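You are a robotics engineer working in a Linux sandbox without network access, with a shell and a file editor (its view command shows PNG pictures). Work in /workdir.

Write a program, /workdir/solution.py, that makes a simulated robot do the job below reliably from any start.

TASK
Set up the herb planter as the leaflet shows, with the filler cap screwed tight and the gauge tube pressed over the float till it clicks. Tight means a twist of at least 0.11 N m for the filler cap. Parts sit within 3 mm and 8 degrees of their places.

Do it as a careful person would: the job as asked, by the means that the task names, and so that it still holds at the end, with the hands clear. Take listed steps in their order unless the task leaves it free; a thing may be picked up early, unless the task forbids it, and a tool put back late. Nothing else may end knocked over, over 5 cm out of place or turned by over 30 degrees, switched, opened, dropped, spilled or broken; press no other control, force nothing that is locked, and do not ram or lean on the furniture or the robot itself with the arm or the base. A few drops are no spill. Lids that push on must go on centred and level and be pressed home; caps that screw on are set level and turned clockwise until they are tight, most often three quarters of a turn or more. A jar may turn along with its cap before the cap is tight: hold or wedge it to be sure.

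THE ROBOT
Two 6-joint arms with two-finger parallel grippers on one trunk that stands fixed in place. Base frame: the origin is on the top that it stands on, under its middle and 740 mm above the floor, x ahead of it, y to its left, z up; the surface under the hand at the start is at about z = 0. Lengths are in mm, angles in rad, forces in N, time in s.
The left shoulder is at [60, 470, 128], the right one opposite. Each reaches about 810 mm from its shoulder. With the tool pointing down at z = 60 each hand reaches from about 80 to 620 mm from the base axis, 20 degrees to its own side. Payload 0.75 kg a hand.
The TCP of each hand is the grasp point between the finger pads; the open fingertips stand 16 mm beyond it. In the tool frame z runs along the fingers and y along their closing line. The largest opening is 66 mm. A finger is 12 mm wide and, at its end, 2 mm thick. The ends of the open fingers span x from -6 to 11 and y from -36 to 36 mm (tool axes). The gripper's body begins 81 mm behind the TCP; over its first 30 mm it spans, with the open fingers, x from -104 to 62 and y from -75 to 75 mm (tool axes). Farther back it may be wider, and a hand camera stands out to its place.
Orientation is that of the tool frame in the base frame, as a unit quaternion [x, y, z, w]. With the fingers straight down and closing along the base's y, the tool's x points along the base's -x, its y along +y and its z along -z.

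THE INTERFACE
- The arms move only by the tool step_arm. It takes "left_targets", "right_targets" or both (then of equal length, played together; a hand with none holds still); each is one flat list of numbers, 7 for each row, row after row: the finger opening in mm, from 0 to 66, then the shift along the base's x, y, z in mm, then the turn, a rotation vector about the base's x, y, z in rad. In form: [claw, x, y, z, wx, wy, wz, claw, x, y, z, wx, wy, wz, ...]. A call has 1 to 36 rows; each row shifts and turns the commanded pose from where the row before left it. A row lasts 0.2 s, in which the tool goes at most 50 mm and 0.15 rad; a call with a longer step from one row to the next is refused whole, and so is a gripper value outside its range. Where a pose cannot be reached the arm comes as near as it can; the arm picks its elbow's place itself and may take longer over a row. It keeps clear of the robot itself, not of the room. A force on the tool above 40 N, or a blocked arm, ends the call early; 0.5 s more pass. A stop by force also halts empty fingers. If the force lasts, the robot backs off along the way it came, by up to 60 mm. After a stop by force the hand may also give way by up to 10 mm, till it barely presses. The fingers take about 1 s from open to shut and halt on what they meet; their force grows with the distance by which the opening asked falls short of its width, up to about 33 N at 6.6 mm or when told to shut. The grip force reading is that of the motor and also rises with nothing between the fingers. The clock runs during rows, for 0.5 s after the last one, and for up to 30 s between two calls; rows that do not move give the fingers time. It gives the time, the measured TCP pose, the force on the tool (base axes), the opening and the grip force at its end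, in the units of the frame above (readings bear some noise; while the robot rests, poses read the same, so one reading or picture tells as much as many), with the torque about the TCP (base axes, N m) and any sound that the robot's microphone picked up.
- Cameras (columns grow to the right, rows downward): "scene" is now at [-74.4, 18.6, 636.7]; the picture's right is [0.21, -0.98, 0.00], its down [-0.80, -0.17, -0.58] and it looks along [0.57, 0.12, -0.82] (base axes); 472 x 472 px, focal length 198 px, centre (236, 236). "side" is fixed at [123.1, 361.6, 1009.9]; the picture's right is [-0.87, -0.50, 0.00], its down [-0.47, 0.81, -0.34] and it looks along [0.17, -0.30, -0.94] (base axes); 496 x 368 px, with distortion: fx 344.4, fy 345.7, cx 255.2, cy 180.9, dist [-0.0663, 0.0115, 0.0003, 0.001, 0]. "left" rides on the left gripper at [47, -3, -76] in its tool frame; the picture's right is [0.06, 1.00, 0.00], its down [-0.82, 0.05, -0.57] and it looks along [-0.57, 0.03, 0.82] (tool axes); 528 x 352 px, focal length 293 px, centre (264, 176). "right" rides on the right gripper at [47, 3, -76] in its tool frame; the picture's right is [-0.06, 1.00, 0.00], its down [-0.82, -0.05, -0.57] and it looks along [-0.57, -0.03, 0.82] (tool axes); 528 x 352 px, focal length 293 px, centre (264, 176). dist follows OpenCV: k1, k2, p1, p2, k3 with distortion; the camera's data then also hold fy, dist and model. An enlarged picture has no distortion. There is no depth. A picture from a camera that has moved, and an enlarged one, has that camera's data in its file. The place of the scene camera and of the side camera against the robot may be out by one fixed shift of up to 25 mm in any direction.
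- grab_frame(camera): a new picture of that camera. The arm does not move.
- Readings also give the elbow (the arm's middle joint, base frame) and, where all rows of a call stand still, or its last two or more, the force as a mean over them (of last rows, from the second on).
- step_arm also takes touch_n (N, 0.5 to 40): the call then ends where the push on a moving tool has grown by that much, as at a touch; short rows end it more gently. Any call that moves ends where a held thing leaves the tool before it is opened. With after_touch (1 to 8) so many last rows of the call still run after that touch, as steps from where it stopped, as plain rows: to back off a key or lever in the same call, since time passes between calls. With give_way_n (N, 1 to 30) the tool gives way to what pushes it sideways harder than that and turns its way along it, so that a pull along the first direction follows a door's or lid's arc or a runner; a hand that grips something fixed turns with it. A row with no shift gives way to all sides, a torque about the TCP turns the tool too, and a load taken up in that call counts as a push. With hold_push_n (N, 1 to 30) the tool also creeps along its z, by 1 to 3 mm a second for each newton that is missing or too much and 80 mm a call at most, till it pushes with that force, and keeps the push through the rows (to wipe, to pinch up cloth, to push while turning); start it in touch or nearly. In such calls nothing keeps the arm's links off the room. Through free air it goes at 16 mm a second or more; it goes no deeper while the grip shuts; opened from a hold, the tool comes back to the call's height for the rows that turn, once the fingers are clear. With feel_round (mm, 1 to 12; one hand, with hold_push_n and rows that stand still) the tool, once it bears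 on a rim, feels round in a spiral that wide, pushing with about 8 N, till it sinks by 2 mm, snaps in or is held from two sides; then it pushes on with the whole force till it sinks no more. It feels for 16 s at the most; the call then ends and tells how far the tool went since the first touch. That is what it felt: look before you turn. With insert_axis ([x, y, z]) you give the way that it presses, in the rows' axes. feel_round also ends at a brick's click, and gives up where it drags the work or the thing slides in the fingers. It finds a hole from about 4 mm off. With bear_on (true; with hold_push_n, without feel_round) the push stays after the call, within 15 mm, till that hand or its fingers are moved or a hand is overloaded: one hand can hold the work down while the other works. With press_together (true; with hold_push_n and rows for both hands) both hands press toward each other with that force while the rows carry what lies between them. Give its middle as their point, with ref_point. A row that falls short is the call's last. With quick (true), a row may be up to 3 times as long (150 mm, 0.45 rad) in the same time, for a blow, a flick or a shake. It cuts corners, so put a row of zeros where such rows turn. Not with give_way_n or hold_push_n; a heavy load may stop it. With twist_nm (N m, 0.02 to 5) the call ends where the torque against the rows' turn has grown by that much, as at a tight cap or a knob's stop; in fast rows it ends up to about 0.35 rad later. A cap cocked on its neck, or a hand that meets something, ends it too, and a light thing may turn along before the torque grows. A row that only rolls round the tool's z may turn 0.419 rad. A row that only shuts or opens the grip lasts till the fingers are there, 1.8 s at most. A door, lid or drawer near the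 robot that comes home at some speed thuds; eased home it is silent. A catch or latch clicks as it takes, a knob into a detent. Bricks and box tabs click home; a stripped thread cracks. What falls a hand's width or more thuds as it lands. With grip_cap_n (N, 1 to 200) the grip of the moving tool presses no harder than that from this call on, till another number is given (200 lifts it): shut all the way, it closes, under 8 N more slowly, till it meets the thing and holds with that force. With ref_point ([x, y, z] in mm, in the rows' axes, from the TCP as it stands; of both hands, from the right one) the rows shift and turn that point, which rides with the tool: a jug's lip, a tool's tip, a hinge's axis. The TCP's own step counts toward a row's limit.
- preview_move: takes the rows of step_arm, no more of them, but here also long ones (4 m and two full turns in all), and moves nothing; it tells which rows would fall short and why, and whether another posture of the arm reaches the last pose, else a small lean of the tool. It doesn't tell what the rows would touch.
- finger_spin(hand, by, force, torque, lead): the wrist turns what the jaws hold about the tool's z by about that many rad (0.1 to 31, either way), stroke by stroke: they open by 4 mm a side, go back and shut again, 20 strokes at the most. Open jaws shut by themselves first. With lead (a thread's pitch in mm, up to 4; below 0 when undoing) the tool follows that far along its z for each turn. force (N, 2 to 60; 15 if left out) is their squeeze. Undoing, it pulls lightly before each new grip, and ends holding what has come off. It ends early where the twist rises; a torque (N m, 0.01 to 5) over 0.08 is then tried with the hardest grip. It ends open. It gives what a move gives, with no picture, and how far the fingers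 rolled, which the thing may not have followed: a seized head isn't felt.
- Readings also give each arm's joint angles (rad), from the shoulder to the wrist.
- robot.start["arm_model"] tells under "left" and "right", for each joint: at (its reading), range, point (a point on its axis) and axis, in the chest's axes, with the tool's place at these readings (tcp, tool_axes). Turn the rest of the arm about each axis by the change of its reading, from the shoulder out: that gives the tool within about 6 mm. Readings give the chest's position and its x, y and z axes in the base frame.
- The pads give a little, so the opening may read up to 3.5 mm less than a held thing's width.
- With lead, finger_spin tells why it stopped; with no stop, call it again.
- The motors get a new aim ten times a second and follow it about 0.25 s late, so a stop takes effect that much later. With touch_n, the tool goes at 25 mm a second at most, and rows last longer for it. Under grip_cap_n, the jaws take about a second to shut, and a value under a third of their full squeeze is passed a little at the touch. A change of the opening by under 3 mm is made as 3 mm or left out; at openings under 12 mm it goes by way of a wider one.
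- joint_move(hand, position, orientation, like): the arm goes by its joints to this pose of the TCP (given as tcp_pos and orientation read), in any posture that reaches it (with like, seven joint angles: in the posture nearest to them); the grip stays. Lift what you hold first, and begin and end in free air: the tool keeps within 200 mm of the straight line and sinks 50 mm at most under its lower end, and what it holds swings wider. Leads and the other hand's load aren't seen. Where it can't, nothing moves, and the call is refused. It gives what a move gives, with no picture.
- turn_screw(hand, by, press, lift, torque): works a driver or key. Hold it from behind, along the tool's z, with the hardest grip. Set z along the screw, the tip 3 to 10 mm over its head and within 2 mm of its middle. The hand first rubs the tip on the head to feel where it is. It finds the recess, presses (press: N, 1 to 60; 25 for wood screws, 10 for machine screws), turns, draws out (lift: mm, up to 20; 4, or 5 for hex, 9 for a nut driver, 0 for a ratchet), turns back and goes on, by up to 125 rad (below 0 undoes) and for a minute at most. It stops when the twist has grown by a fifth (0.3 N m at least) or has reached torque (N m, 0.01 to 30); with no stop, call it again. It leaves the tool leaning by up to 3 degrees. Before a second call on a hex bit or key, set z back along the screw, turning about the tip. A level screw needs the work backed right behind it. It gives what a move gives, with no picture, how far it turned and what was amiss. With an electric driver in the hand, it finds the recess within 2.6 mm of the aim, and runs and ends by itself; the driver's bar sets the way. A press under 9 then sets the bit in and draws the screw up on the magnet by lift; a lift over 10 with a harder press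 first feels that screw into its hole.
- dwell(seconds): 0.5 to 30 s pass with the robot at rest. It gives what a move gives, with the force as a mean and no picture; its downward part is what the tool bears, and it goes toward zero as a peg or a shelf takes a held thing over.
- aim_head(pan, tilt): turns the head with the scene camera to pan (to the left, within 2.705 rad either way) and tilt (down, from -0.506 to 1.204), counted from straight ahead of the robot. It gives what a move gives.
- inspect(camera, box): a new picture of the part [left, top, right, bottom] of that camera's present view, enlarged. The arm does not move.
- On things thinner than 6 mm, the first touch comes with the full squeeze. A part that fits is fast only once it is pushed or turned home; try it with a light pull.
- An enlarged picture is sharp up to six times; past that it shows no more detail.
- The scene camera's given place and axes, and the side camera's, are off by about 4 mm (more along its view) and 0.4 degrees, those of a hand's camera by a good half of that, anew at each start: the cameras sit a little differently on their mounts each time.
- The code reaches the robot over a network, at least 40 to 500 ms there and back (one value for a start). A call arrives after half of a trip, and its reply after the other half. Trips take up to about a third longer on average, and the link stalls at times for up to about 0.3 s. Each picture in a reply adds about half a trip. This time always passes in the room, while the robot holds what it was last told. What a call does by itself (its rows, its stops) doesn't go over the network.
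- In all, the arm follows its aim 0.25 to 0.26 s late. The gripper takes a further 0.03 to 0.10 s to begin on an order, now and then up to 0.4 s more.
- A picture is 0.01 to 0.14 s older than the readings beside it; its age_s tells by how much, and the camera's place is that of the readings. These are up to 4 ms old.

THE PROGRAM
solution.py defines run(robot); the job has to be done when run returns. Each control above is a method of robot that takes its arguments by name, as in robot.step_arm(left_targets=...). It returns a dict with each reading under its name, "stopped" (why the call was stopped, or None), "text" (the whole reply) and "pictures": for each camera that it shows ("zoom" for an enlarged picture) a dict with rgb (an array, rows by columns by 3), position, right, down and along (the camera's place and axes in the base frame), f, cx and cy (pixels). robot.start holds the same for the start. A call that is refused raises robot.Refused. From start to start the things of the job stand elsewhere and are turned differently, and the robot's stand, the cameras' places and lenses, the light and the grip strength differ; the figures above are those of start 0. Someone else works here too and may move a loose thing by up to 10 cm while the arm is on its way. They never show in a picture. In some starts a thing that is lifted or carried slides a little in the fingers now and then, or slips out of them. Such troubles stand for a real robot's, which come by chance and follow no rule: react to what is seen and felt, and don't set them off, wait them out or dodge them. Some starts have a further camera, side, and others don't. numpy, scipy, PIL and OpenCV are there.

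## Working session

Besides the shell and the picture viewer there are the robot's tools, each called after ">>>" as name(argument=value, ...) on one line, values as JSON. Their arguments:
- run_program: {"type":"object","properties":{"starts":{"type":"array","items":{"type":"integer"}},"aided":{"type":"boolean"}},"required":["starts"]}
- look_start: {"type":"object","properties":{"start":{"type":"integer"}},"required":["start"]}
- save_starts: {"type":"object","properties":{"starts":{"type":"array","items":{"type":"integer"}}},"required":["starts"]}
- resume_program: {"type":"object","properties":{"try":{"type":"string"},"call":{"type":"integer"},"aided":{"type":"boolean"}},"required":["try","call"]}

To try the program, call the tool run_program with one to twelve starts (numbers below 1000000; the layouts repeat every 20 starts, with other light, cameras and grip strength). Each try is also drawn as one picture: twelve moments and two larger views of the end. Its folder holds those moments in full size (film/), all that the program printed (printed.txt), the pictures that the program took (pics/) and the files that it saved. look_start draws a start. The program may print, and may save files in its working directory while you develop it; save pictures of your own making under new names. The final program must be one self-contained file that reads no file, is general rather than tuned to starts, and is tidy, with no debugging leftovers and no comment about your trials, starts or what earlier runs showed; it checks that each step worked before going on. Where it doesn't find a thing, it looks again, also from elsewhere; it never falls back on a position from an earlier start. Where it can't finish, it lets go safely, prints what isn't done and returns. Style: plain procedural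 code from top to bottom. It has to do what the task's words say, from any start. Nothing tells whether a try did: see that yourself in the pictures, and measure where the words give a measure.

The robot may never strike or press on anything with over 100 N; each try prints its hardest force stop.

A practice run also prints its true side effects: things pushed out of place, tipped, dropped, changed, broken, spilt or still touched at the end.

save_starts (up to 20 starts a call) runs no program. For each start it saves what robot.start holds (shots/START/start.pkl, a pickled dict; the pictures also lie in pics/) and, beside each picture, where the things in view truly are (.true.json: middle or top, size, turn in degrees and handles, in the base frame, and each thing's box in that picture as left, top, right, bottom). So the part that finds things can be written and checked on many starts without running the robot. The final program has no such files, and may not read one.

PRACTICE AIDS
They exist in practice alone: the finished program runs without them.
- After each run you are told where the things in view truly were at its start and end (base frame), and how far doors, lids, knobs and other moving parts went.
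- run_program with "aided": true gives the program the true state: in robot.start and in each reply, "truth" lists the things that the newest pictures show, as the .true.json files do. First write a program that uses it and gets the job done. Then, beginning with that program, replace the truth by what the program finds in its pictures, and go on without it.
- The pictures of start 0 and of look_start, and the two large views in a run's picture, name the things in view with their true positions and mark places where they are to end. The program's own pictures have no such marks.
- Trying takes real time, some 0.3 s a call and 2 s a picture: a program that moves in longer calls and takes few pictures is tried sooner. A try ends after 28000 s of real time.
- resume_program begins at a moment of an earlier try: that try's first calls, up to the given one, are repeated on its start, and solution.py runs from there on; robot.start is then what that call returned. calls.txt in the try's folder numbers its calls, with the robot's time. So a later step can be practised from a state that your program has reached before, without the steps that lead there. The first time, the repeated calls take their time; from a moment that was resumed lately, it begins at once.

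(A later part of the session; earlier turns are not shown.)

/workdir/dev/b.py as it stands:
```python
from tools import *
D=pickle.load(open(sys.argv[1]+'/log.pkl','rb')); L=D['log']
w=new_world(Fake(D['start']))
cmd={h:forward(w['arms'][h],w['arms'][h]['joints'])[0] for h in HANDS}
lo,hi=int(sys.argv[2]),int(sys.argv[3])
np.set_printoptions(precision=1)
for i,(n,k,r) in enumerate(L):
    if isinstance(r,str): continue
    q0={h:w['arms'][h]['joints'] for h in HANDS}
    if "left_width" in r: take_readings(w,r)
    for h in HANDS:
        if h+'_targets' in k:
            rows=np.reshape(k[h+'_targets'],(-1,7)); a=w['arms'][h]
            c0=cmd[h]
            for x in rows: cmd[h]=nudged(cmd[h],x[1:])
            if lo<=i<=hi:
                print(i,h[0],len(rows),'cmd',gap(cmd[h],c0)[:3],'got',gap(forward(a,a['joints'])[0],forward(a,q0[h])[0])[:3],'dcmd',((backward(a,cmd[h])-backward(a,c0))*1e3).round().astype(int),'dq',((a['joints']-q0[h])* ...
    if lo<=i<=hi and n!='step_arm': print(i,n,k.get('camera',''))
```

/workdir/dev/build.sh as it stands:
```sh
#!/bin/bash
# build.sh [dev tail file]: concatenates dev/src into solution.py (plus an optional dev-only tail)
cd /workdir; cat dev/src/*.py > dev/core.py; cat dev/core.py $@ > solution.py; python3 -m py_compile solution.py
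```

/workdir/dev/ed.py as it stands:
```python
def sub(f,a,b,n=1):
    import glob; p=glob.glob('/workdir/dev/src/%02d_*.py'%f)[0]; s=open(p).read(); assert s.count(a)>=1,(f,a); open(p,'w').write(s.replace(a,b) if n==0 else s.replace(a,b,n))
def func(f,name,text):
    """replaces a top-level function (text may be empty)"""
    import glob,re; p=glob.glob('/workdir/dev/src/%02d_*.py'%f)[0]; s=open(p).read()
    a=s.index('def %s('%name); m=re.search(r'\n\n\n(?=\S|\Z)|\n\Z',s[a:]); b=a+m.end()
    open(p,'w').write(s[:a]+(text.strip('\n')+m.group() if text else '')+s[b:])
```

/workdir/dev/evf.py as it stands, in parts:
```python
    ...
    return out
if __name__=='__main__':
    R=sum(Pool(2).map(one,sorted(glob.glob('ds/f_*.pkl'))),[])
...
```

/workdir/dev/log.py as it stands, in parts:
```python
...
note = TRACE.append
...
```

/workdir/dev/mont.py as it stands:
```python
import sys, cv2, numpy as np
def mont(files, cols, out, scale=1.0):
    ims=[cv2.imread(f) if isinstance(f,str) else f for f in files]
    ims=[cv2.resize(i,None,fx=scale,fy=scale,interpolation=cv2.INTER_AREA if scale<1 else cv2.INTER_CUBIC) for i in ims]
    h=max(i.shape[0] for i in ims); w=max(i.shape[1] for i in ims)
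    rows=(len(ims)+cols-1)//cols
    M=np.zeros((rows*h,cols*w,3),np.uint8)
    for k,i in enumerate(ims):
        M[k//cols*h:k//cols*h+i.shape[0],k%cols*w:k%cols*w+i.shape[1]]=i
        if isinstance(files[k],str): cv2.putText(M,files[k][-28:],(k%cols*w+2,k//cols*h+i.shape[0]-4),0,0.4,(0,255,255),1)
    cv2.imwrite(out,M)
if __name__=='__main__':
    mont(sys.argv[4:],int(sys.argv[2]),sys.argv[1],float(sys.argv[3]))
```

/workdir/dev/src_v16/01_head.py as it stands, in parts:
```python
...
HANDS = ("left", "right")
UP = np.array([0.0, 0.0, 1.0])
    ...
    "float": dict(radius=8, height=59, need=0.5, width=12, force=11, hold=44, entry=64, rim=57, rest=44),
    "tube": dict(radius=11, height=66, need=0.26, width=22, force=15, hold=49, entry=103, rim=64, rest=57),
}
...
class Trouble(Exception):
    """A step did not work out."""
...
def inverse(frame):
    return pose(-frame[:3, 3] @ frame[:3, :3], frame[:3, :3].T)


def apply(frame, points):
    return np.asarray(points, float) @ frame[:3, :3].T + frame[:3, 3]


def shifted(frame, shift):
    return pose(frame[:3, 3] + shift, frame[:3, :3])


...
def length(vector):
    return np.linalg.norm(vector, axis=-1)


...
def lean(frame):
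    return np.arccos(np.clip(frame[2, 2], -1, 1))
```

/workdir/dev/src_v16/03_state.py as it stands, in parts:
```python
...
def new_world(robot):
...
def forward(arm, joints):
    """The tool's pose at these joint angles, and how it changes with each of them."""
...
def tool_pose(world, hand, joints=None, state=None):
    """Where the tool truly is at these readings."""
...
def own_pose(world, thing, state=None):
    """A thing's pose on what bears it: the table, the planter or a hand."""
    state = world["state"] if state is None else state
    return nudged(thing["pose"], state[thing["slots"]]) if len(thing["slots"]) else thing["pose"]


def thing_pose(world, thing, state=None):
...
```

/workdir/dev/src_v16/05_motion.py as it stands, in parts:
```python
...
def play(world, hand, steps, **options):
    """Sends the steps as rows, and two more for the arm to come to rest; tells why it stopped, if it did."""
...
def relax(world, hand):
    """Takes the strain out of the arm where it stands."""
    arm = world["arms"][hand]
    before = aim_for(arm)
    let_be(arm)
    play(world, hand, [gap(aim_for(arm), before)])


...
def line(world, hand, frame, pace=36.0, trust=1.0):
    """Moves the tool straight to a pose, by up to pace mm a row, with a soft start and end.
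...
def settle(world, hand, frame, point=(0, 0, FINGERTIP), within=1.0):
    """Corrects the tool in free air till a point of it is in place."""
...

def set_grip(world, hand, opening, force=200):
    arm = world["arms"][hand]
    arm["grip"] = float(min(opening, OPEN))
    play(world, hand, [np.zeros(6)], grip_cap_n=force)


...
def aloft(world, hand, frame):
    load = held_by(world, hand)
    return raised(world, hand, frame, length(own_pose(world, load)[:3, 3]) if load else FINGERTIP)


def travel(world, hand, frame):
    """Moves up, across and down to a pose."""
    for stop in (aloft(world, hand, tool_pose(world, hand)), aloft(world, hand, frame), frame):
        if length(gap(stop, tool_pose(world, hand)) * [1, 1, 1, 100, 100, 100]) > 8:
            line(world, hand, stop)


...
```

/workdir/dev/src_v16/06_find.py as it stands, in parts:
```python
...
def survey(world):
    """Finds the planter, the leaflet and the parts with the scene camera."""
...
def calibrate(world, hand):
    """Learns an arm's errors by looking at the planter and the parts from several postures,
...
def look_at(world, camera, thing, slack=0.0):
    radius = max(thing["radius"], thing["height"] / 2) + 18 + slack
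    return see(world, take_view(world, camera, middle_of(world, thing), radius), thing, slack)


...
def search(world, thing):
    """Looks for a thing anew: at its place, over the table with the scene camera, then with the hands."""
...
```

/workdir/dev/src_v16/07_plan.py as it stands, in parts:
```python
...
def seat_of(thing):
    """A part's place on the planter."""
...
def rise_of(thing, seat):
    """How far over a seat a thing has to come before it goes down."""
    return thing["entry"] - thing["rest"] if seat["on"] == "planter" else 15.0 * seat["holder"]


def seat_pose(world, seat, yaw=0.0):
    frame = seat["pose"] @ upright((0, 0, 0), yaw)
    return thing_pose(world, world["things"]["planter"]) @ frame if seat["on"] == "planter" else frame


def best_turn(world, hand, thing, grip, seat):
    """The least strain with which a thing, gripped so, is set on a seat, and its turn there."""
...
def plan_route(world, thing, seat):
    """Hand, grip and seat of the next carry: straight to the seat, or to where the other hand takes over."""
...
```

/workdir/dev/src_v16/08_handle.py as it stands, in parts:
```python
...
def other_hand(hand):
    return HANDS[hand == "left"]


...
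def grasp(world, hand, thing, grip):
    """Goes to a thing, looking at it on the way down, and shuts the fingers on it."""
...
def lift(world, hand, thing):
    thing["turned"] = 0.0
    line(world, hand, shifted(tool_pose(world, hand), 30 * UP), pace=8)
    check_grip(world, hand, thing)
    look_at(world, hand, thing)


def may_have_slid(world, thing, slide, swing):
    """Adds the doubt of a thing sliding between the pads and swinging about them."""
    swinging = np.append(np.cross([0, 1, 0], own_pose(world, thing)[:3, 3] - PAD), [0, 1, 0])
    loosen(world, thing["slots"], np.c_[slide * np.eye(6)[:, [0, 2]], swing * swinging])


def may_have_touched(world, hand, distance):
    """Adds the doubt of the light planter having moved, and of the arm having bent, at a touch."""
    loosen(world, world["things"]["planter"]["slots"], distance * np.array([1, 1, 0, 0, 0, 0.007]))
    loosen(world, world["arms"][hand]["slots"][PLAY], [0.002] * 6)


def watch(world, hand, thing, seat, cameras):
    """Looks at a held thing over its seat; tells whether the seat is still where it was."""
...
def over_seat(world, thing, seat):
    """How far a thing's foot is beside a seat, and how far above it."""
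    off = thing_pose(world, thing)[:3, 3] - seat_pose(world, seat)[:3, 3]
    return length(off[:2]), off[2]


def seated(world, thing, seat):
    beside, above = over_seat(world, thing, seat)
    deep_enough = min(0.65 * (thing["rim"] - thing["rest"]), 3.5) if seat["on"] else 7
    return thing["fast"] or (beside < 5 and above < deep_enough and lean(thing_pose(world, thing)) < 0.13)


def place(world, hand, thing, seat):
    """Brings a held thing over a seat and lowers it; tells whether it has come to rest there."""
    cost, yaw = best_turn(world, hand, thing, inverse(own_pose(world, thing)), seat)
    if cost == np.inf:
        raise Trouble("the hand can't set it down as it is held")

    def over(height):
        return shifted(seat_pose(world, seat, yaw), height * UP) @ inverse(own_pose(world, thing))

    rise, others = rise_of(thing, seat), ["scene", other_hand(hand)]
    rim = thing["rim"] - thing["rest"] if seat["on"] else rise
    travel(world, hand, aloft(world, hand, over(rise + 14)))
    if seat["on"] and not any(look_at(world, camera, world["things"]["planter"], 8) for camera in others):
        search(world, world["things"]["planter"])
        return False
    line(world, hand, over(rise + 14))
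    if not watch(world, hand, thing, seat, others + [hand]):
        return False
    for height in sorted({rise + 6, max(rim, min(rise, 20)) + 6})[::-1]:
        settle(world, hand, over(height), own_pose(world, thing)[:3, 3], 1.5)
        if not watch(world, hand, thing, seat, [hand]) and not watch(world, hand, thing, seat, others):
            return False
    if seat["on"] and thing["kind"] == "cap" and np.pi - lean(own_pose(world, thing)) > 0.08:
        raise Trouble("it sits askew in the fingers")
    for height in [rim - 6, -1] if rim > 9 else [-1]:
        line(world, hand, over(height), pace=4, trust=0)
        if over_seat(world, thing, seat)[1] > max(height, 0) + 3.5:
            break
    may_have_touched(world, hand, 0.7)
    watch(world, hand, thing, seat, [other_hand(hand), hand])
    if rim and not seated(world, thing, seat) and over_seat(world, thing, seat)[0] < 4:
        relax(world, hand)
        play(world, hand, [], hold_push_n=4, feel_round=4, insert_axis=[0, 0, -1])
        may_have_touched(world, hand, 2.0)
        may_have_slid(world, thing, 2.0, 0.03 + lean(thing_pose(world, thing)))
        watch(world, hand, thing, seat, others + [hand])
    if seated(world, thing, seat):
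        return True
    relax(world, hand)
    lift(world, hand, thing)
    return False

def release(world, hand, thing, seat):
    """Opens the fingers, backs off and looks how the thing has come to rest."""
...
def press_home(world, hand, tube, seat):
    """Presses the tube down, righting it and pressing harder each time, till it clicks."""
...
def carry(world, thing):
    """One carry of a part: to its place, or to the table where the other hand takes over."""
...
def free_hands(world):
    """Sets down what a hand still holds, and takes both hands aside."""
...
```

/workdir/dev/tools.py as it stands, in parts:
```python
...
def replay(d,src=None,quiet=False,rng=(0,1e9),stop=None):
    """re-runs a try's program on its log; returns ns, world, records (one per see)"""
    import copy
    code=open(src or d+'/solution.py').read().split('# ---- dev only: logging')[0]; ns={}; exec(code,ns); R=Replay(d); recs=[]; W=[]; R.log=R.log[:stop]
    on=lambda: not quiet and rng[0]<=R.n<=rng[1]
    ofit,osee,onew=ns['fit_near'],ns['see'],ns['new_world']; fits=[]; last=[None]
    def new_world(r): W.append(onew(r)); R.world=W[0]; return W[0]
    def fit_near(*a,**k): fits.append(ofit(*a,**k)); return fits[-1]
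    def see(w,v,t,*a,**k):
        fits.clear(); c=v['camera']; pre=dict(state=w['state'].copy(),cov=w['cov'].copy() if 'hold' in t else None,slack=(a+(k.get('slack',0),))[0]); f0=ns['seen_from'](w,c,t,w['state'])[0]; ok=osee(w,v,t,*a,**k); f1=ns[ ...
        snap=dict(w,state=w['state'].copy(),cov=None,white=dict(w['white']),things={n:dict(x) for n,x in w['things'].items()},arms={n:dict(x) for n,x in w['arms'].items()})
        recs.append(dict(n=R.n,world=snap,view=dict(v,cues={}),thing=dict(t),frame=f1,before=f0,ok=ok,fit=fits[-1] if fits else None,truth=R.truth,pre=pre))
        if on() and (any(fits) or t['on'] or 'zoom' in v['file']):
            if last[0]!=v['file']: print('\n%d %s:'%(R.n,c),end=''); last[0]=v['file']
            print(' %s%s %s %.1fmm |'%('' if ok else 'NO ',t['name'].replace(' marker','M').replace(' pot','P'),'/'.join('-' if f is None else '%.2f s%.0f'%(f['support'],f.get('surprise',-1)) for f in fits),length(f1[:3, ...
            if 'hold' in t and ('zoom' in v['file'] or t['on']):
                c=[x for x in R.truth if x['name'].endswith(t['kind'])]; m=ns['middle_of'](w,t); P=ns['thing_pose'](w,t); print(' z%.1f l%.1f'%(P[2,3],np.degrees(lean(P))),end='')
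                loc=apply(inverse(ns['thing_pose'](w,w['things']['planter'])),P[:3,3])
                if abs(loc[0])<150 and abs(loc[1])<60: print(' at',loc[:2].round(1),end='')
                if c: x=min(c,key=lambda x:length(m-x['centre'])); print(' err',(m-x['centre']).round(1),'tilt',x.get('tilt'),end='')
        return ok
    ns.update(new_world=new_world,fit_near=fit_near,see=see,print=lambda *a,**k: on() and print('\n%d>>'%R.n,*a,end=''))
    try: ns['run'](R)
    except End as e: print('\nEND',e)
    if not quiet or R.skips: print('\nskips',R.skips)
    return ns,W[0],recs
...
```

```bash
cd /workdir; cat > dev/a.py <<'E'
from tools import *
from multiprocessing import Pool
def one(d):
    code=open(d+'/solution.py').read().split('# ---- dev only: logging')[0]+'''
MOVES=[]
_drive=drive
def drive(world,hand,path,push=0.0):
    a=world["arms"][hand]; q0,g0,w0=a["joints"].copy(),a["goal"].copy(),a["wound"].copy()
    _drive(world,hand,path,push)
    if not push: MOVES.append((q0,g0,w0,a["joints"].copy(),a["goal"].copy(),a["wound"].copy()))
'''
    p='/tmp/s_%s.py'%d[-3:]; open(p,'w').write(code)
    ns,w,recs=replay(d,p,quiet=True,stop=420); return ns['MOVES']
if __name__=='__main__':
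    M=Pool(2).map(one,['runs/019_start%d'%s for s in (102,104,108,113,117,119)]); pickle.dump(M,open('/tmp/moves.pkl','wb'))
E
time python3 dev/a.py | grep -v '^$'; cat > dev/a.py <<'E'
from tools import *
M=np.array(sum(pickle.load(open('/tmp/moves.pkl','rb')),[]))*1000
q0,g0,w0,q1,g1,w1=M.transpose(1,0,2); small=np.abs(g1-q0).max(1)<30
for j in range(6):
    want=(g1-q0)[:,j]; got=(q1-q0)[:,j]*np.sign(want); out=[]
    for lo,hi in ((0,1),(1,2),(2,4),(4,8),(8,16),(16,30)):
        m=small&(np.abs(want)>=lo)&(np.abs(want)<hi)
        if m.sum()>3: e=got[m]-np.abs(want[m]); out.append('%d-%d n%d still%.0f%% err %.1f+-%.1f'%(lo,hi,m.sum(),100*np.mean(np.abs(got[m])<1),e.mean(),e.std()))
    m=(np.abs(want)>30)&(np.abs(want)<200); e=got[m]-np.abs(want[m])
    print(j,' | '.join(out),'| big %.1f+-%.1f'%(e.mean(),e.std()))
E
python3 dev/a.py
```

```text
END diverged at 420 inspect of 420
END diverged at 420 inspect of 420
END diverged at 420 step_arm of 420
END diverged at 420 step_arm of 420
END diverged at 420 step_arm of 420
END diverged at 420 step_arm of 420
0 0-1 n55 still76% err -0.2+-0.9 | 1-2 n46 still78% err -1.1+-1.1 | 2-4 n48 still56% err -1.5+-1.3 | 4-8 n27 still26% err -2.2+-2.9 | big -1.6+-3.7
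1 0-1 n50 still84% err -0.5+-1.4 | 1-2 n12 still67% err -1.0+-2.3 | 2-4 n37 still46% err -1.2+-1.9 | 4-8 n43 still23% err -1.1+-3.1 | 8-16 n35 still3% err -1.5+-3.5 | big 0.8+-4.8
2 0-1 n23 still61% err -0.1+-2.8 | 1-2 n6 still67% err -0.2+-2.4 | 2-4 n24 still46% err -0.2+-3.8 | 4-8 n33 still24% err -1.6+-4.4 | 8-16 n54 still17% err -3.1+-4.9 | 16-30 n39 still0% err -3.4+-5.5 | big -1.2+-4.8
3 0-1 n38 still61% err 0.1+-2.4 | 1-2 n27 still44% err -0.6+-1.7 | 2-4 n43 still30% err 0.3+-2.4 | 4-8 n38 still29% err -2.0+-3.3 | 8-16 n29 still24% err -4.2+-4.8 | 16-30 n4 still0% err -7.5+-3.4 | big -0.5+-4.3
4 0-1 n16 still44% err -0.6+-4.3 | 2-4 n28 still21% err 1.0+-3.8 | 4-8 n33 still18% err -2.1+-3.8 | 8-16 n39 still5% err -2.7+-5.2 | 16-30 n60 still2% err -2.1+-5.5 | big 0.2+-5.4
5 0-1 n34 still44% err -0.6+-2.9 | 1-2 n21 still48% err -0.5+-3.3 | 2-4 n34 still24% err -0.4+-2.3 | 4-8 n60 still23% err -1.1+-3.8 | 8-16 n27 still11% err -2.8+-6.4 | big 0.7+-4.8
real	2m30.980s
user	4m56.085s
sys	0m1.883s
```

```bash
cd /workdir/dev; python3 - <<'E'
from ed import *
sub(5,'def set_grip(','''def dip(world, hand, point, target):
    """Lowers a point of the tool through a target; tells whether it got through. As every joint
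    moves in jerks, two joints of the wrist take aim first, and then the shoulder alone goes down."""
    arm = world["arms"][hand]
    relax(world, hand)
    for _ in range(10):
        frame = tool_pose(world, hand)
        rates = forward(arm, arm["joints"])[1].T[[1, 3, 4]]
        rates = rates[:, :3] + np.cross(rates[:, 3:], frame[:3, :3] @ point)
        changes = np.linalg.solve(rates.T, target - apply(frame, point))
        changes *= np.abs(changes) * length(rates) > 0.35
        if not changes[1:].any():
            break
        drive(world, hand, [arm["goal"] + [0, 0, 0, *0.8 * changes[1:], 0]])
        arm["goal"] = arm["joints"]
    for change in (changes[0] - 3 / rates[0, 2], -3 / rates[0, 2]):
        drive(world, hand, [arm["goal"] + [0, share * change, 0, 0, 0, 0] for share in (0.3, 0.6, 0.8, 1)])
        if apply(tool_pose(world, hand), point)[2] < target[2] - 2:
            return True
    return False


def set_grip(''')
func(8,'place','''
def place(world, hand, thing, seat):
    """Brings a held thing over a seat and lowers it; tells whether it has come to rest there."""
    cost, yaw = best_turn(world, hand, thing, inverse(own_pose(world, thing)), seat)
    if cost == np.inf:
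        raise Trouble("the hand can't set it down as it is held")
    rise, others = rise_of(thing, seat), ["scene", other_hand(hand)]
    rim = thing["rim"] - thing["rest"] if seat["on"] else rise

    def over(height):
        return shifted(seat_pose(world, seat, yaw), height * UP) @ inverse(own_pose(world, thing))

    def hover(height):
        settle(world, hand, over(height), own_pose(world, thing)[:3, 3], 1.5)
        return watch(world, hand, thing, seat, [hand]) or watch(world, hand, thing, seat, others)

    travel(world, hand, aloft(world, hand, over(rise + 14)))
    if seat["on"] and not any(look_at(world, camera, world["things"]["planter"], 8) for camera in others):
        search(world, world["things"]["planter"])
        return False
    line(world, hand, over(rise + 14))
    if not watch(world, hand, thing, seat, others + [hand]) or (rise > rim and not hover(rise + 6)):
        return False
    for attempt in range(6):
        if not hover(rim + 6):
            return False
        lower(world, hand, thing, seat, over, rim, feel=attempt > 2)
        if seated(world, thing, seat):
            return True
        relax(world, hand)
        line(world, hand, shifted(tool_pose(world, hand), max(rim + 6 - over_seat(world, thing, seat)[1], 6) * UP), pace=8)
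    hover(rise + 14)
    return False
''')
sub(8,'def place(','''def lower(world, hand, thing, seat, over, rim, feel):
    """Lowers a held thing into a seat, feeling round for it if told to, and looks where it has got to."""
    if seat["on"] and thing["kind"] == "cap" and np.pi - lean(own_pose(world, thing)) > 0.08:
        raise Trouble("it sits askew in the fingers")
    if not rim or dip(world, hand, own_pose(world, thing)[:3, 3], seat_pose(world, seat)[:3, 3] + rim * UP):
        line(world, hand, over(-1), pace=4, trust=0)
    may_have_touched(world, hand, 0.7)
    watch(world, hand, thing, seat, [other_hand(hand), hand])
    if feel and rim and not seated(world, thing, seat) and over_seat(world, thing, seat)[0] < 3:
        relax(world, hand)
        play(world, hand, [], hold_push_n=4, feel_round=4, insert_axis=[0, 0, -1])
        may_have_touched(world, hand, 2.0)
        may_have_slid(world, thing, 2.0, 0.03 + lean(thing_pose(world, thing)))
        watch(world, hand, thing, seat, ["scene", other_hand(hand), hand])


def place(''')
sub(1,'width=22, force=15,','width=22, force=200,')
E
cat > t6.py <<'E'

def job(robot):
    world = new_world(robot); survey(world)
    for hand in HANDS: calibrate(world, hand)
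    g = globals(); ol, od = lower, dip; res = []
    def dip2(w, h, p, t):
        n = len(robot.log); ok = od(w, h, p, t); e = apply(tool_pose(w, h), p) - t
        note("\n%d DIP %s calls %d off %.1f %.1f %.1f F %s" % (len(robot.log), ok, len(robot.log) - n, *e, w["reply"][h + "_wrist_force"])); return ok
    def lower2(w, h, t, s, *a, **k):
        ol(w, h, t, s, *a, **k)
        if s["on"]: res.append("+" if seated(w, t, s) else "-")
    g.update(lower=lower2, dip=dip2)
    for name in ("cap", "tube", "orange marker"):
        thing = world["things"][name]; res.clear()
        try:
            if plan_route(world, thing, seat_of(thing))[2]["on"] is None: carry(world, thing)
            hand, grip, seat = plan_route(world, thing, seat_of(thing))
            grasp(world, hand, thing, grip)
            for k in range(6):
                relax(world, hand); lift(world, hand, thing); place(world, hand, thing, seat)
                if thing["fast"]: break
            if name == "tube": press_home(world, hand, thing, seat)
            release(world, hand, thing, seat)
        except Trouble as t:
            print(t); free_hands(world)
        print(name, "".join(res))
E
cd ..; dev/build.sh dev/log.py dev/t6.py
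```

```text
(no output)
```

>>> run_program(starts=[113,117,112,120,119], aided=true)

```text
start 113: the program ran to its end; ended at 1409 s after 1067 calls; force stops 0; side effects: none; picture: runs/020_start113/film.png
truly, at the start (base frame, mm): herb planter middle [345.0, 120.0, 35.0], turned 10.0 degrees; orange basil pot middle [370.0, 335.0, 35.0], turned -92.0 degrees; orange basil marker middle [287.0, 432.0, 45.0], turned -92.0 degrees; small cloche middle [451.0, -217.0, 37.0], turned -84.0 degrees; blue parsley pot middle [285.0, 337.0, 35.0], turned -92.0 degrees; blue parsley marker middle [457.0, 428.0, 45.0], turned -92.0 degrees; small cloche middle [366.0, -225.0, 37.0], turned -84.0 degrees; yellow chives pot middle [455.0, 333.0, 35.0], turned -92.0 degrees; yellow chives marker middle [372.0, 430.0, 45.0], turned -92.0 degrees; small cloche middle [281.0, -234.0, 37.0], turned -84.0 degrees; red-tipped float middle [375.0, -320.0, 35.0], turned -84.0 degrees; gauge tube middle [460.0, -311.0, 38.0], turned -84.0 degrees; filler cap middle [291.0, -328.0, 13.0], turned -84.0 degrees; grey parts tray middle [370.0, -265.0, 8.0], turned -84.0 degrees; planter leaflet middle [624.0, 89.0, 133.0], turned -90.0 degrees; grey parts tray middle [371.0, 375.0, 10.0], turned -92.0 degrees
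truly, at the end (base frame, mm): herb planter middle [343.0, 123.0, 35.0], turned 11.0 degrees; orange basil pot middle [369.0, 335.0, 35.0], turned -91.0 degrees; orange basil marker middle [233.0, 139.0, 96.0], turned 12.0 degrees; small cloche middle [450.0, -217.0, 37.0], turned -84.0 degrees; blue parsley pot middle [284.0, 337.0, 35.0], turned -91.0 degrees; blue parsley marker middle [457.0, 428.0, 45.0], turned -91.0 degrees; small cloche middle [366.0, -225.0, 37.0], turned -84.0 degrees; yellow chives pot middle [454.0, 333.0, 35.0], turned -91.0 degrees; yellow chives marker middle [372.0, 430.0, 45.0], turned -91.0 degrees; small cloche middle [281.0, -233.0, 37.0], turned -84.0 degrees; red-tipped float middle [375.0, -320.0, 35.0], turned -84.0 degrees; gauge tube middle [445.0, 173.0, 89.0], turned -34.0 degrees; filler cap middle [179.0, -18.0, 8.0], turned -75.0 degrees; grey parts tray middle [370.0, -265.0, 8.0], turned -84.0 degrees; grey parts tray middle [370.0, 375.0, 10.0], turned -91.0 degrees; planter leaflet middle [624.0, 89.0, 133.0], turned -90.0 degrees
it sits askew in the fingers
cap ---+-+-+---
tube ---++---+---+---+---+
orange marker --++++++

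start 117: the program ran to its end; ended at 1514 s after 957 calls; force stops 0; side effects: none; picture: runs/020_start117/film.png
truly, at the start (base frame, mm): herb planter middle [378.0, 80.0, 35.0], turned -102.0 degrees; orange basil pot middle [324.0, 371.0, 35.0], turned -87.0 degrees; orange basil marker middle [234.0, 460.0, 45.0], turned -87.0 degrees; small cloche middle [400.0, -157.0, 37.0], turned -89.0 degrees; blue parsley pot middle [239.0, 365.0, 35.0], turned -87.0 degrees; blue parsley marker middle [403.0, 470.0, 45.0], turned -87.0 degrees; small cloche middle [315.0, -159.0, 37.0], turned -89.0 degrees; yellow chives pot middle [409.0, 376.0, 35.0], turned -87.0 degrees; yellow chives marker middle [318.0, 465.0, 45.0], turned -87.0 degrees; small cloche middle [230.0, -161.0, 37.0], turned -89.0 degrees; red-tipped float middle [317.0, -254.0, 35.0], turned -89.0 degrees; gauge tube middle [402.0, -252.0, 38.0], turned -89.0 degrees; filler cap middle [232.0, -256.0, 13.0], turned -89.0 degrees; grey parts tray middle [316.0, -199.0, 8.0], turned -89.0 degrees; grey parts tray middle [322.0, 410.0, 10.0], turned -87.0 degrees
truly, at the end (base frame, mm): herb planter middle [371.0, 82.0, 35.0], turned -100.0 degrees; orange basil pot middle [324.0, 371.0, 35.0], turned -87.0 degrees; orange basil marker middle [426.0, 179.0, 96.0], turned -100.0 degrees; small cloche middle [400.0, -158.0, 37.0], turned -89.0 degrees; blue parsley pot middle [239.0, 365.0, 35.0], turned -87.0 degrees; blue parsley marker middle [403.0, 470.0, 45.0], turned -87.0 degrees; small cloche middle [315.0, -159.0, 37.0], turned -89.0 degrees; yellow chives pot middle [409.0, 376.0, 35.0], turned -87.0 degrees; yellow chives marker middle [318.0,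 465.0, 45.0], turned -87.0 degrees; small cloche middle [230.0, -161.0, 37.0], turned -89.0 degrees; red-tipped float middle [317.0, -254.0, 35.0], turned -89.0 degrees; gauge tube middle [381.0, -31.0, 89.0], turned -59.0 degrees; filler cap middle [169.0, 1.0, 8.0], turned -64.0 degrees; planter leaflet middle [581.0, 86.0, 133.0], turned -91.0 degrees; grey parts tray middle [316.0, -199.0, 8.0], turned -89.0 degrees; grey parts tray middle [322.0, 410.0, 10.0], turned -87.0 degrees
it sits askew in the fingers
cap +--+
tube ----+-+-------+-++
orange marker -+---++---++-+

start 112: the program ran to its end; ended at 1537 s after 1214 calls; force stops 0; side effects: none; picture: runs/020_start112/film.png
truly, at the start (base frame, mm): herb planter middle [334.0, 60.0, 35.0], turned -79.0 degrees; orange basil pot middle [314.0, 312.0, 35.0], turned -84.0 degrees; orange basil marker middle [220.0, 398.0, 45.0], turned -84.0 degrees; small cloche middle [420.0, -227.0, 37.0], turned -92.0 degrees; blue parsley pot middle [229.0, 304.0, 35.0], turned -84.0 degrees; blue parsley marker middle [390.0, 415.0, 45.0], turned -84.0 degrees; small cloche middle [335.0, -225.0, 37.0], turned -92.0 degrees; yellow chives pot middle [399.0, 320.0, 35.0], turned -84.0 degrees; yellow chives marker middle [305.0, 407.0, 45.0], turned -84.0 degrees; small cloche middle [250.0, -222.0, 37.0], turned -92.0 degrees; red-tipped float middle [332.0, -320.0, 35.0], turned -92.0 degrees; gauge tube middle [417.0, -322.0, 38.0], turned -92.0 degrees; filler cap middle [247.0, -317.0, 13.0], turned -92.0 degrees; grey parts tray middle [310.0, 352.0, 10.0], turned -84.0 degrees; grey parts tray middle [334.0, -265.0, 8.0], turned -92.0 degrees
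truly, at the end (base frame, mm): herb planter middle [329.0, 53.0, 35.0], turned -80.0 degrees; orange basil pot middle [314.0, 312.0, 35.0], turned -84.0 degrees; orange basil marker middle [348.0, 163.0, 96.0], turned -80.0 degrees; small cloche middle [420.0, -227.0, 37.0], turned -92.0 degrees; blue parsley pot middle [229.0, 304.0, 35.0], turned -84.0 degrees; blue parsley marker middle [390.0, 415.0, 45.0], turned -84.0 degrees; small cloche middle [335.0, -225.0, 37.0], turned -92.0 degrees; yellow chives pot middle [399.0, 320.0, 35.0], turned -84.0 degrees; yellow chives marker middle [305.0, 407.0, 45.0], turned -84.0 degrees; small cloche middle [250.0, -222.0, 37.0], turned -92.0 degrees; red-tipped float middle [332.0, -320.0, 35.0], turned -92.0 degrees; gauge tube middle [376.0, -50.0, 89.0], turned -47.0 degrees; filler cap middle [180.0, -1.0, 8.0], turned -60.0 degrees; planter leaflet middle [569.0, 79.0, 133.0], turned -92.0 degrees; grey parts tray middle [334.0, -265.0, 8.0], turned -92.0 degrees; grey parts tray middle [310.0, 352.0, 10.0], turned -84.0 degrees
it sits askew in the fingers
cap ---+--+--+---+---+
tube --------+---+---+---++
orange marker -+--+-++--+-+

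start 120: the program ran to its end; ended at 1340 s after 1219 calls; force stops 0; side effects: none; picture: runs/020_start120/film.png
truly, at the start (base frame, mm): herb planter middle [397.0, 97.0, 35.0], turned 109.0 degrees; orange basil pot middle [358.0, 384.0, 35.0], turned -90.0 degrees; orange basil marker middle [272.0, 478.0, 45.0], turned -90.0 degrees; small cloche middle [464.0, -182.0, 37.0], turned -98.0 degrees; blue parsley pot middle [273.0, 383.0, 35.0], turned -90.0 degrees; blue parsley marker middle [442.0, 480.0, 45.0], turned -90.0 degrees; small cloche middle [380.0, -169.0, 37.0], turned -98.0 degrees; yellow chives pot middle [443.0, 385.0, 35.0], turned -90.0 degrees; yellow chives marker middle [357.0, 479.0, 45.0], turned -90.0 degrees; small cloche middle [296.0, -157.0, 37.0], turned -98.0 degrees; red-tipped float middle [366.0, -263.0, 35.0], turned -98.0 degrees; gauge tube middle [450.0, -276.0, 38.0], turned -98.0 degrees; filler cap middle [282.0, -251.0, 13.0], turned -98.0 degrees; grey parts tray middle [374.0, -209.0, 8.0], turned -98.0 degrees; grey parts tray middle [358.0, 424.0, 10.0], turned -90.0 degrees
truly, at the end (base frame, mm): herb planter middle [386.0, 101.0, 35.0], turned 112.0 degrees; orange basil pot middle [358.0, 384.0, 35.0], turned -90.0 degrees; orange basil marker middle [391.0, -10.0, 96.0], turned 112.0 degrees; small cloche middle [464.0, -182.0, 37.0], turned -98.0 degrees; blue parsley pot middle [273.0, 383.0, 35.0], turned -90.0 degrees; blue parsley marker middle [442.0, 480.0, 45.0], turned -90.0 degrees; small cloche middle [380.0, -169.0, 37.0], turned -98.0 degrees; yellow chives pot middle [443.0, 385.0, 35.0], turned -90.0 degrees; yellow chives marker middle [357.0, 479.0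, 45.0], turned -90.0 degrees; small cloche middle [296.0, -157.0, 37.0], turned -98.0 degrees; red-tipped float middle [366.0, -263.0, 35.0], turned -98.0 degrees; gauge tube middle [319.0, 193.0, 89.0], turned -73.0 degrees; filler cap middle [173.0, -2.0, 8.0], turned -62.0 degrees; grey parts tray middle [374.0, -209.0, 8.0], turned -98.0 degrees; planter leaflet middle [629.0, 114.0, 133.0], turned -90.0 degrees
it sits askew in the fingers
cap +-+---+--+
tube --+-+---+---+--+-+
orange marker ---+---+---+---+---+---+

start 119: the program ran to its end; ended at 1738 s after 1291 calls; force stops 0; side effects: none; picture: runs/020_start119/film.png
truly, at the start (base frame, mm): herb planter middle [426.0, 95.0, 35.0], turned 80.0 degrees; orange basil pot middle [363.0, 372.0, 35.0], turned -95.0 degrees; orange basil marker middle [286.0, 473.0, 45.0], turned -95.0 degrees; small cloche middle [451.0, -156.0, 37.0], turned -91.0 degrees; blue parsley pot middle [278.0, 379.0, 35.0], turned -95.0 degrees; blue parsley marker middle [455.0, 459.0, 45.0], turned -95.0 degrees; small cloche middle [366.0, -154.0, 37.0], turned -91.0 degrees; yellow chives pot middle [447.0, 365.0, 35.0], turned -95.0 degrees; yellow chives marker middle [371.0, 466.0, 45.0], turned -95.0 degrees; small cloche middle [281.0, -153.0, 37.0], turned -91.0 degrees; red-tipped float middle [365.0, -249.0, 35.0], turned -91.0 degrees; gauge tube middle [450.0, -251.0, 38.0], turned -91.0 degrees; filler cap middle [280.0, -248.0, 13.0], turned -91.0 degrees; grey parts tray middle [366.0, -194.0, 8.0], turned -91.0 degrees; grey parts tray middle [366.0, 412.0, 10.0], turned -95.0 degrees
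truly, at the end (base frame, mm): herb planter middle [412.0, 101.0, 35.0], turned 82.0 degrees; orange basil pot middle [363.0, 372.0, 35.0], turned -95.0 degrees; orange basil marker middle [360.0, 2.0, 96.0], turned 82.0 degrees; small cloche middle [451.0, -156.0, 37.0], turned -91.0 degrees; blue parsley pot middle [278.0, 379.0, 35.0], turned -95.0 degrees; blue parsley marker middle [455.0, 459.0, 45.0], turned -95.0 degrees; small cloche middle [366.0, -154.0, 37.0], turned -91.0 degrees; yellow chives pot middle [447.0, 365.0, 35.0], turned -95.0 degrees; yellow chives marker middle [371.0, 466.0, 45.0], turned -95.0 degrees; small cloche middle [281.0, -153.0, 37.0], turned -91.0 degrees; red-tipped float middle [365.0, -249.0, 35.0], turned -91.0 degrees; gauge tube middle [336.0, 235.0, 11.0], turned 32.0 degrees; filler cap middle [453.0, 206.0, 71.0], turned 21.0 degrees; grey parts tray middle [366.0, -194.0, 8.0], turned -91.0 degrees; planter leaflet middle [627.0, 97.0, 133.0], turned -90.0 degrees; grey parts tray middle [366.0, 412.0, 10.0], turned -95.0 degrees
cap ---+--+---++++
it did not stay where it was set
tube --++---+----++------
orange marker +-+---++---+---+
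```

```bash
cd /workdir; for s in 120 113; do awk '/## place .* orange marker planter/{p=1} p' runs/020_start$s/trace.txt | grep -E "DIP|orangeM" | sed -E 's/pl [^|]*\| //; s/err\([^)]*\)//' | cut -c1-100 | head -24; echo; done; grep DIP runs/020_start112/trace.txt | cut -c1-80 | head -36
```

```text
744 s: orangeM 0.95 s3 1.1 z86.7 l1.0 at(-1.1 -0.7)  t1 |
746 r: orangeM 0.77 s9 0.9 z87.5 l1.0 at(-0.9 -0.4)  t1 |
747 l: orangeM 0.77 s10 0.2 z87.5 l1.0 at(-0.9 -0.3)  t1 |
749 l: orangeM 0.77 s6 0.1 z73.9 l0.1 at(0.3 0.6)  t0 |
762 DIP False calls 13 off 0.7 -3.4 0.2 F [0.1, 0.3, 2.5]
764 r: orangeM 0.77 s2 0.3 z70.1 l0.4 at(-2.9 0.6)  t1 |
765 l: orangeM 0.75 s9 0.1 z70.1 l0.4 at(-3.1 0.7)  t1 |
771 l: orangeM 0.77 s6 0.6 z75.4 l0.7 at(-0.2 0.1)  t1 |
775 DIP False calls 4 off -0.6 0.7 -0.5 F [-1.8, 2.7, 0.3]
777 r: orangeM 0.81 s2 0.3 z69.9 l0.4 at(1.1 0.2)  t0 |
778 l: orangeM 0.72 s1 0.1 z69.8 l0.4 at(1.3 0.2)  t0 |
782 l: orangeM 0.77 s1 0.1 z75.5 l0.1 at(0.1 -0.9)  t0 |
790 DIP False calls 8 off -1.4 -1.8 0.8 F [-0.3, 0.3, 0.9]
792 r: orangeM 0.76 s1 0.5 z71.0 l0.5 at(-1.5 2.1)  t1 |
793 l: orangeM 0.72 s1 0.1 z70.9 l0.4 at(-1.3 2.1)  t1 |
797 l: orangeM 0.74 s2 0.1 z77.4 l0.2 at(-0.8 0.4)  t0 |
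801 DIP False calls 4 off -0.5 0.6 -1.0 F [-1.1, 1.3, 0.6]
803 r: orangeM 0.81 s3 0.7 z69.5 l1.1 at(1.3 0.3)  t1 |
804 l: orangeM 0.72 s1 0.1 z69.3 l0.9 at(1.2 0.4)  t1 |
808 s: orangeM 0.94 s2 1.2 z55.3 l0.2 at(-1.0 -1.8)  t2 |
810 r: orangeM 0.70 s20 2.1 z56.7 l1.0 at(-0.2 -0.7)  t2 |
811 l: NO orangeM 0.41 s-1 0.0 |
814 l: orangeM 0.73 s93/0.72 s0 2.0 z78.4 l1.1 at(5.1 -16.3)  t2 |
820 s: orangeM 0.96 s6 2.7 z83.4 l0.6 at(-1.4 1.3)  t1 |

866 s: orangeM 0.81 s10 1.1 z84.0 l0.3 at(-0.6 -0.9)  t0 |
868 r: orangeM 0.95 s19 1.2 z85.2 l0.4 at(-0.7 -0.9)  t0 |
869 l: orangeM 0.76 s12 0.2 z85.3 l0.4 at(-0.8 -1.1)  t0 |
871 l: orangeM 0.81 s17 0.1 z75.5 l0.4 at(-0.5 -0.0)  t0 |
884 DIP False calls 13 off -0.4 1.0 0.3 F [-1.9, 3.3, 11.4]
886 r: orangeM 0.87 s7 1.0 z69.4 l1.1 at(0.3 1.2)  t1 |
887 l: orangeM 0.84 s12 0.1 z69.6 l1.1 at(0.3 1.0)  t1 |
893 l: orangeM 0.74 s36/0.74 s0 0.6 z76.3 l0.7 at(-0.5 -0.5)  t0 |
903 DIP False calls 10 off 0.9 0.6 -0.2 F [-1.5, 2.0, 9.4]
905 r: orangeM 0.85 s7 1.2 z69.6 l0.6 at(1.2 -0.5)  t2 |
906 l: orangeM 0.76 s25 0.5 z68.8 l1.1 at(1.1 0.3)  t1 |
912 l: orangeM 0.77 s6 1.2 z78.0 l0.6 at(0.2 0.8)  t0 |
923 DIP True calls 11 off -0.1 0.6 -2.8 F [-1.1, 0.5, -0.1]
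926 r: orangeM 0.75 s5 1.0 z55.6 l0.3 at(0.5 -0.7)  t0 |
927 l: orangeM 0.71 s10 0.1 z55.7 l0.2 at(0.5 -0.7)  t0 |
930 l: orangeM 0.79 s4 0.1 z86.0 l0.1 at(0.2 -1.2)  t0 |
935 s: orangeM 0.81 s10 0.9 z84.9 l0.5 at(0.5 -0.1)  t0 |
937 r: orangeM 0.94 s19 0.7 z85.5 l0.6 at(0.7 -0.0)  t0 |
938 l: orangeM 0.74 s1 0.0 z85.7 l0.7 at(0.6 -0.4)  t0 |
940 l: orangeM 0.80 s0 0.1 z76.1 l0.3 at(-1.0 -0.7)  t0 |
952 DIP True calls 12 off -0.3 0.9 -3.9 F [0.2, 1.4, 1.5]
955 r: orangeM 0.74 s11 1.0 z55.2 l0.2 at(0.5 -0.2)  t0 |
956 l: orangeM 0.64 s5 0.0 z55.4 l0.2 at(0.4 -0.5)  t0 |
959 l: orangeM 0.77 s4 0.1 z84.4 l0.6 at(0.8 0.8)  t1 |

64 DIP False calls 5 off 1.3 1.4 -0.0 F [-0.7, -0.4, 6.0]
84 DIP False calls 13 off 2.1 0.2 0.3 F [-1.8, -2.8, 3.3]
104 DIP False calls 13 off 0.0 -1.1 -0.1 F [-0.8, -1.5, 2.1]
120 DIP False calls 9 off 1.7 0.8 0.6 F [-1.1, -2.1, 4.3]
148 DIP False calls 5 off -0.5 -0.2 0.2 F [-1.5, -3.0, 5.5]
162 DIP False calls 7 off 0.8 1.8 0.4 F [-0.8, 0.2, 3.2]
173 DIP False calls 4 off 0.0 0.4 -1.8 F [-0.1, 0.2, 0.5]
193 DIP False calls 4 off 0.3 1.2 0.2 F [-2.6, -4.3, 8.6]
203 DIP False calls 3 off -1.0 -0.6 0.1 F [-1.3, -1.8, 3.6]
213 DIP False calls 4 off -0.2 -0.2 -1.4 F [0.4, -0.3, 1.0]
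235 DIP False calls 5 off -1.0 -0.4 1.2 F [-1.8, -2.3, 6.2]
252 DIP False calls 10 off -0.2 0.7 0.7 F [-0.3, -0.3, 2.3]
263 DIP False calls 4 off -1.2 -1.7 0.3 F [-1.4, -1.0, 0.8]
283 DIP False calls 13 off -0.9 -0.1 0.6 F [-0.6, -2.2, 5.9]
320 DIP False calls 13 off -0.6 0.1 0.4 F [-1.0, -2.8, 4.3]
332 DIP False calls 3 off -0.1 0.2 -0.2 F [0.3, -0.4, 1.2]
349 DIP False calls 11 off -0.0 -1.8 0.1 F [-0.1, -1.5, 2.4]
365 DIP False calls 9 off 0.2 1.5 0.7 F [-1.0, -2.1, 2.7]
440 DIP False calls 9 off -1.0 -0.7 -1.0 F [0.2, -1.1, 4.0]
452 DIP False calls 4 off -0.1 -0.9 1.0 F [-1.1, -0.8, 2.7]
464 DIP False calls 4 off 0.5 -1.0 1.4 F [-1.3, -2.1, 3.5]
484 DIP False calls 13 off 1.9 -0.1 1.4 F [-1.1, -2.5, 2.6]
512 DIP False calls 13 off 1.1 2.7 1.3 F [-0.9, -0.7, 10.6]
533 DIP False calls 6 off 1.1 1.5 1.4 F [-2.2, -2.0, 5.8]
580 DIP False calls 13 off -0.4 -1.8 0.7 F [-1.6, -3.5, 5.3]
591 DIP False calls 3 off -0.3 -0.2 -1.6 F [-1.2, -2.0, -0.4]
610 DIP True calls 13 off -0.2 1.0 -2.2 F [-1.0, -1.9, -1.0]
643 DIP False calls 10 off 0.2 -0.6 0.9 F [-1.4, -3.1, 1.5]
663 DIP False calls 13 off 1.7 -0.8 1.3 F [1.0, 1.7, 3.0]
685 DIP False calls 13 off 0.8 2.3 1.5 F [0.2, -0.5, 4.3]
697 DIP False calls 5 off -0.3 0.7 -0.5 F [0.4, -0.8, -0.1]
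735 DIP False calls 10 off -0.5 -0.1 0.8 F [-2.7, -4.0, 8.5]
750 DIP False calls 6 off -0.4 0.4 1.1 F [-1.3, -2.3, 5.7]
763 DIP False calls 7 off 2.4 1.1 0.8 F [-1.0, -1.9, 5.4]
777 DIP False calls 6 off 2.1 1.0 1.3 F [-2.0, -0.6, 4.3]
815 DIP False calls 13 off 2.1 0.8 1.0 F [-1.4, -2.9, 6.6]
```

```bash
cd /workdir; python3 dev/b.py runs/020_start120 748 762 | sed -E 's/lag.*F/F/' | cut -c1-200;  python3 dev/b.py runs/020_start120 781 790 | sed -E 's/lag.*F/F/' | cut -c1-200; python3 dev/b.py runs/020_start112 70 84 | sed -E 's/lag.*F/F/' | cut -c1-200
```

```text
748 inspect left
749 l 3 cmd [1.  0.7 7.2] got [-0.6  0.6 -0.3] dcmd [ 2 -9 -5  2  2  0] dq [0 0 0 0 5 0] F [-1  0 -1] 
750 l 3 cmd [ 1.8 -0.8  0.7] got [ 0.6 -0.9  0.7] dcmd [ 0  0  0  4 -9  0] dq [ 0  0  0  0 -5  1] F [-1  2 -1] 
751 l 3 cmd [0.5 0.  0.1] got [0. 0. 0.] dcmd [ 0  0  0  2 -2  0] dq [0 0 0 0 0 0] F [-1  2 -1] 
752 l 3 cmd [0.5 0.  0.1] got [2.1 0.8 0.8] dcmd [ 0  0  0  2 -2  0] dq [ 0  0 -4 12  0  0] F [-1  2 -1] 
753 l 3 cmd [-1.7 -1.4  0.3] got [-1.5 -1.7  0.4] dcmd [  0   0   0 -12   0  -1] dq [  0   0   0 -12  -2   2] F [0 2 0] 
754 l 3 cmd [-0.2  2.1 -1. ] got [-0.3  1.1 -0.3] dcmd [ 0  0  0  7 10  1] dq [1 0 0 0 5 0] F [-1  1 -1] 
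755 l 3 cmd [ 1.1 -1.2  0.7] got [ 1.6 -1.2  1. ] dcmd [ 0  0  0  0 -9  0] dq [  0   0   0   2 -10  -3] F [ 1 -1 -1] 
756 l 3 cmd [-1.6  1.8 -1.1] got [-0.3  0.6 -1.6] dcmd [ 0  0  0  0 13  0] dq [0 0 4 0 0 0] F [ 2 -2  0] 
757 l 3 cmd [-0.4  0.5 -0.3] got [-1.2  2.7 -1.4] dcmd [0 0 0 0 4 0] dq [-1  0  0  7 15 -2] F [-1  2 -1] 
758 l 3 cmd [ 0.5 -3.3  1.5] got [-0.1 -1.9  0.8] dcmd [  0   0   0 -10 -16  -1] dq [ 0  0  0 -9 -8  0] F [-1  2 -1] 
759 l 3 cmd [ 0.3 -0.4  0.2] got [-0.  -0.1  0. ] dcmd [ 0  0  0  0 -3  0] dq [0 0 0 0 0 0] F [ 0  1 -1] 
760 l 6 cmd [  0.5  -0.6 -13.5] got [ 0.9 -2.5 -3.8] dcmd [ 0 21  4  0 -1  0] dq [  0   9  -2  -5 -11   0] F [-2  1  2] 
761 l 6 cmd [ 0.1 -0.1 -3. ] got [ 0.4 -0.4  0.1] dcmd [0 5 1 0 0 0] dq [ 0  0  0  0 -3  0] F [0 0 2] 
762 inspect right
781 inspect left
782 l 3 cmd [ 1.3 -0.5 -4.5] got [-0.1 -0.5 -0.2] dcmd [ 2 11 -6 -1  4 -3] dq [-1  0  2  1 -4  0] F [ 2 -3  0] 
783 l 3 cmd [-0.6 -0.5  0.1] got [-0.1 -0.1  0.1] dcmd [ 0  0  0 -4  0  0] dq [ 0  0  0 -1  0 -2] F [ 2 -1  0] 
784 l 3 cmd [-0.2 -0.1  0. ] got [0. 0. 0.] dcmd [ 0  0  0 -1  0  0] dq [0 0 0 0 0 0] F [ 3 -2  0] 
785 l 3 cmd [-0.2 -0.1  0. ] got [0. 0. 0.] dcmd [ 0  0  0 -1  0  0] dq [0 0 0 0 0 0] F [ 1 -2 -1] 
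786 l 3 cmd [-0.2 -0.1  0. ] got [0. 0. 0.] dcmd [ 0  0  0 -1  0  0] dq [0 0 0 0 0 0] F [ 2 -1  0] 
787 l 3 cmd [-0.2 -0.1  0. ] got [-0.2 -0.2 -0. ] dcmd [ 0  0  0 -1  0  0] dq [0 0 0 0 0 0] F [ 2 -2  0] 
788 l 6 cmd [  0.5  -0.6 -14.6] got [-1.2 -1.  -4.4] dcmd [ 0 22  5  0 -2  0] dq [-1  6  3 -7 -3  0] F [-2  2 -1] 
789 l 6 cmd [ 0.1 -0.1 -3. ] got [ 0.  -0.3 -0.2] dcmd [0 5 1 0 0 0] dq [ 0  0  0 -2 -2  0] F [0 0 1] 
790 inspect right
70 grab_frame right
71 r 3 cmd [ 0.5  0.7 -3.7] got [0.4 0.4 0. ] dcmd [ 0 11 -7 -1  3 -2] dq [ 0  0  0  0 -3  0] F [1 3 0] 
72 r 3 cmd [ 0.6 -1.6 -0. ] got [ 0.6 -1.6 -0. ] dcmd [ 0  0  0 -7  5  0] dq [ 0  0  0 -7  5  0] F [ 1  2 -1] 
73 r 3 cmd [-0.1  2.2  0.1] got [-1.1  0.5 -0.2] dcmd [ 0  0  0  6 -9  0] dq [ 0  0  0  7  0 -2] F [0 0 0] 
74 r 3 cmd [ 1.7 -0.4  0.1] got [2.  0.6 0.2] dcmd [ 0  0  0 -9 -3  0] dq [ 0  0  0 -8 -7  0] F [1 1 0] 
75 r 3 cmd [-2.3 -1.  -0.2] got [-0.1  0.1  0. ] dcmd [ 0  0  0  8 10  0] dq [0 0 0 1 0 0] F [2 3 1] 
76 r 3 cmd [-0.7 -0.4 -0.1] got [-1.5  0.3 -0.3] dcmd [0 0 0 2 3 0] dq [ 0  0  0  7  2 -3] F [2 2 1] 
77 r 3 cmd [ 1.3 -1.2  0.1] got [ 0.8 -1.3  0.1] dcmd [ 0  0  0 -9  2  0] dq [-1  0  0 -5  3  0] F [2 2 0] 
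78 r 3 cmd [-1.1  0.6 -0.1] got [0. 0. 0.] dcmd [0 0 0 7 0 0] dq [0 0 0 0 0 3] F [ 1  2 -1] 
79 r 3 cmd [-0.3  0.2 -0. ] got [0. 0. 0.] dcmd [0 0 0 2 0 0] dq [0 0 0 0 0 0] F [ 2  1 -1] 
80 r 3 cmd [-0.3  0.2 -0. ] got [-1.7 -0.2 -0.3] dcmd [0 0 0 2 0 0] dq [0 0 1 7 4 0] F [ 1  0 -2] 
81 r 3 cmd [2.8 1.2 0.2] got [1.9 0.4 0.2] dcmd [  0   0   0  -9 -12   0] dq [ 0  1 -1 -7 -5  0] F [0 1 1] 
82 r 6 cmd [ -0.5  -0.8 -14.3] got [ 1.5 -0.  -4.9] dcmd [ 0 28  0  0  0  0] dq [-1  9  1 -5 -7  0] F [-1 -2  0] 
83 r 6 cmd [-0.1 -0.2 -3. ] got [-0.   0.  -0.4] dcmd [0 6 0 0 0 0] dq [-1  2 -2  2  2  0] F [-2 -3  3] 
84 inspect left
```

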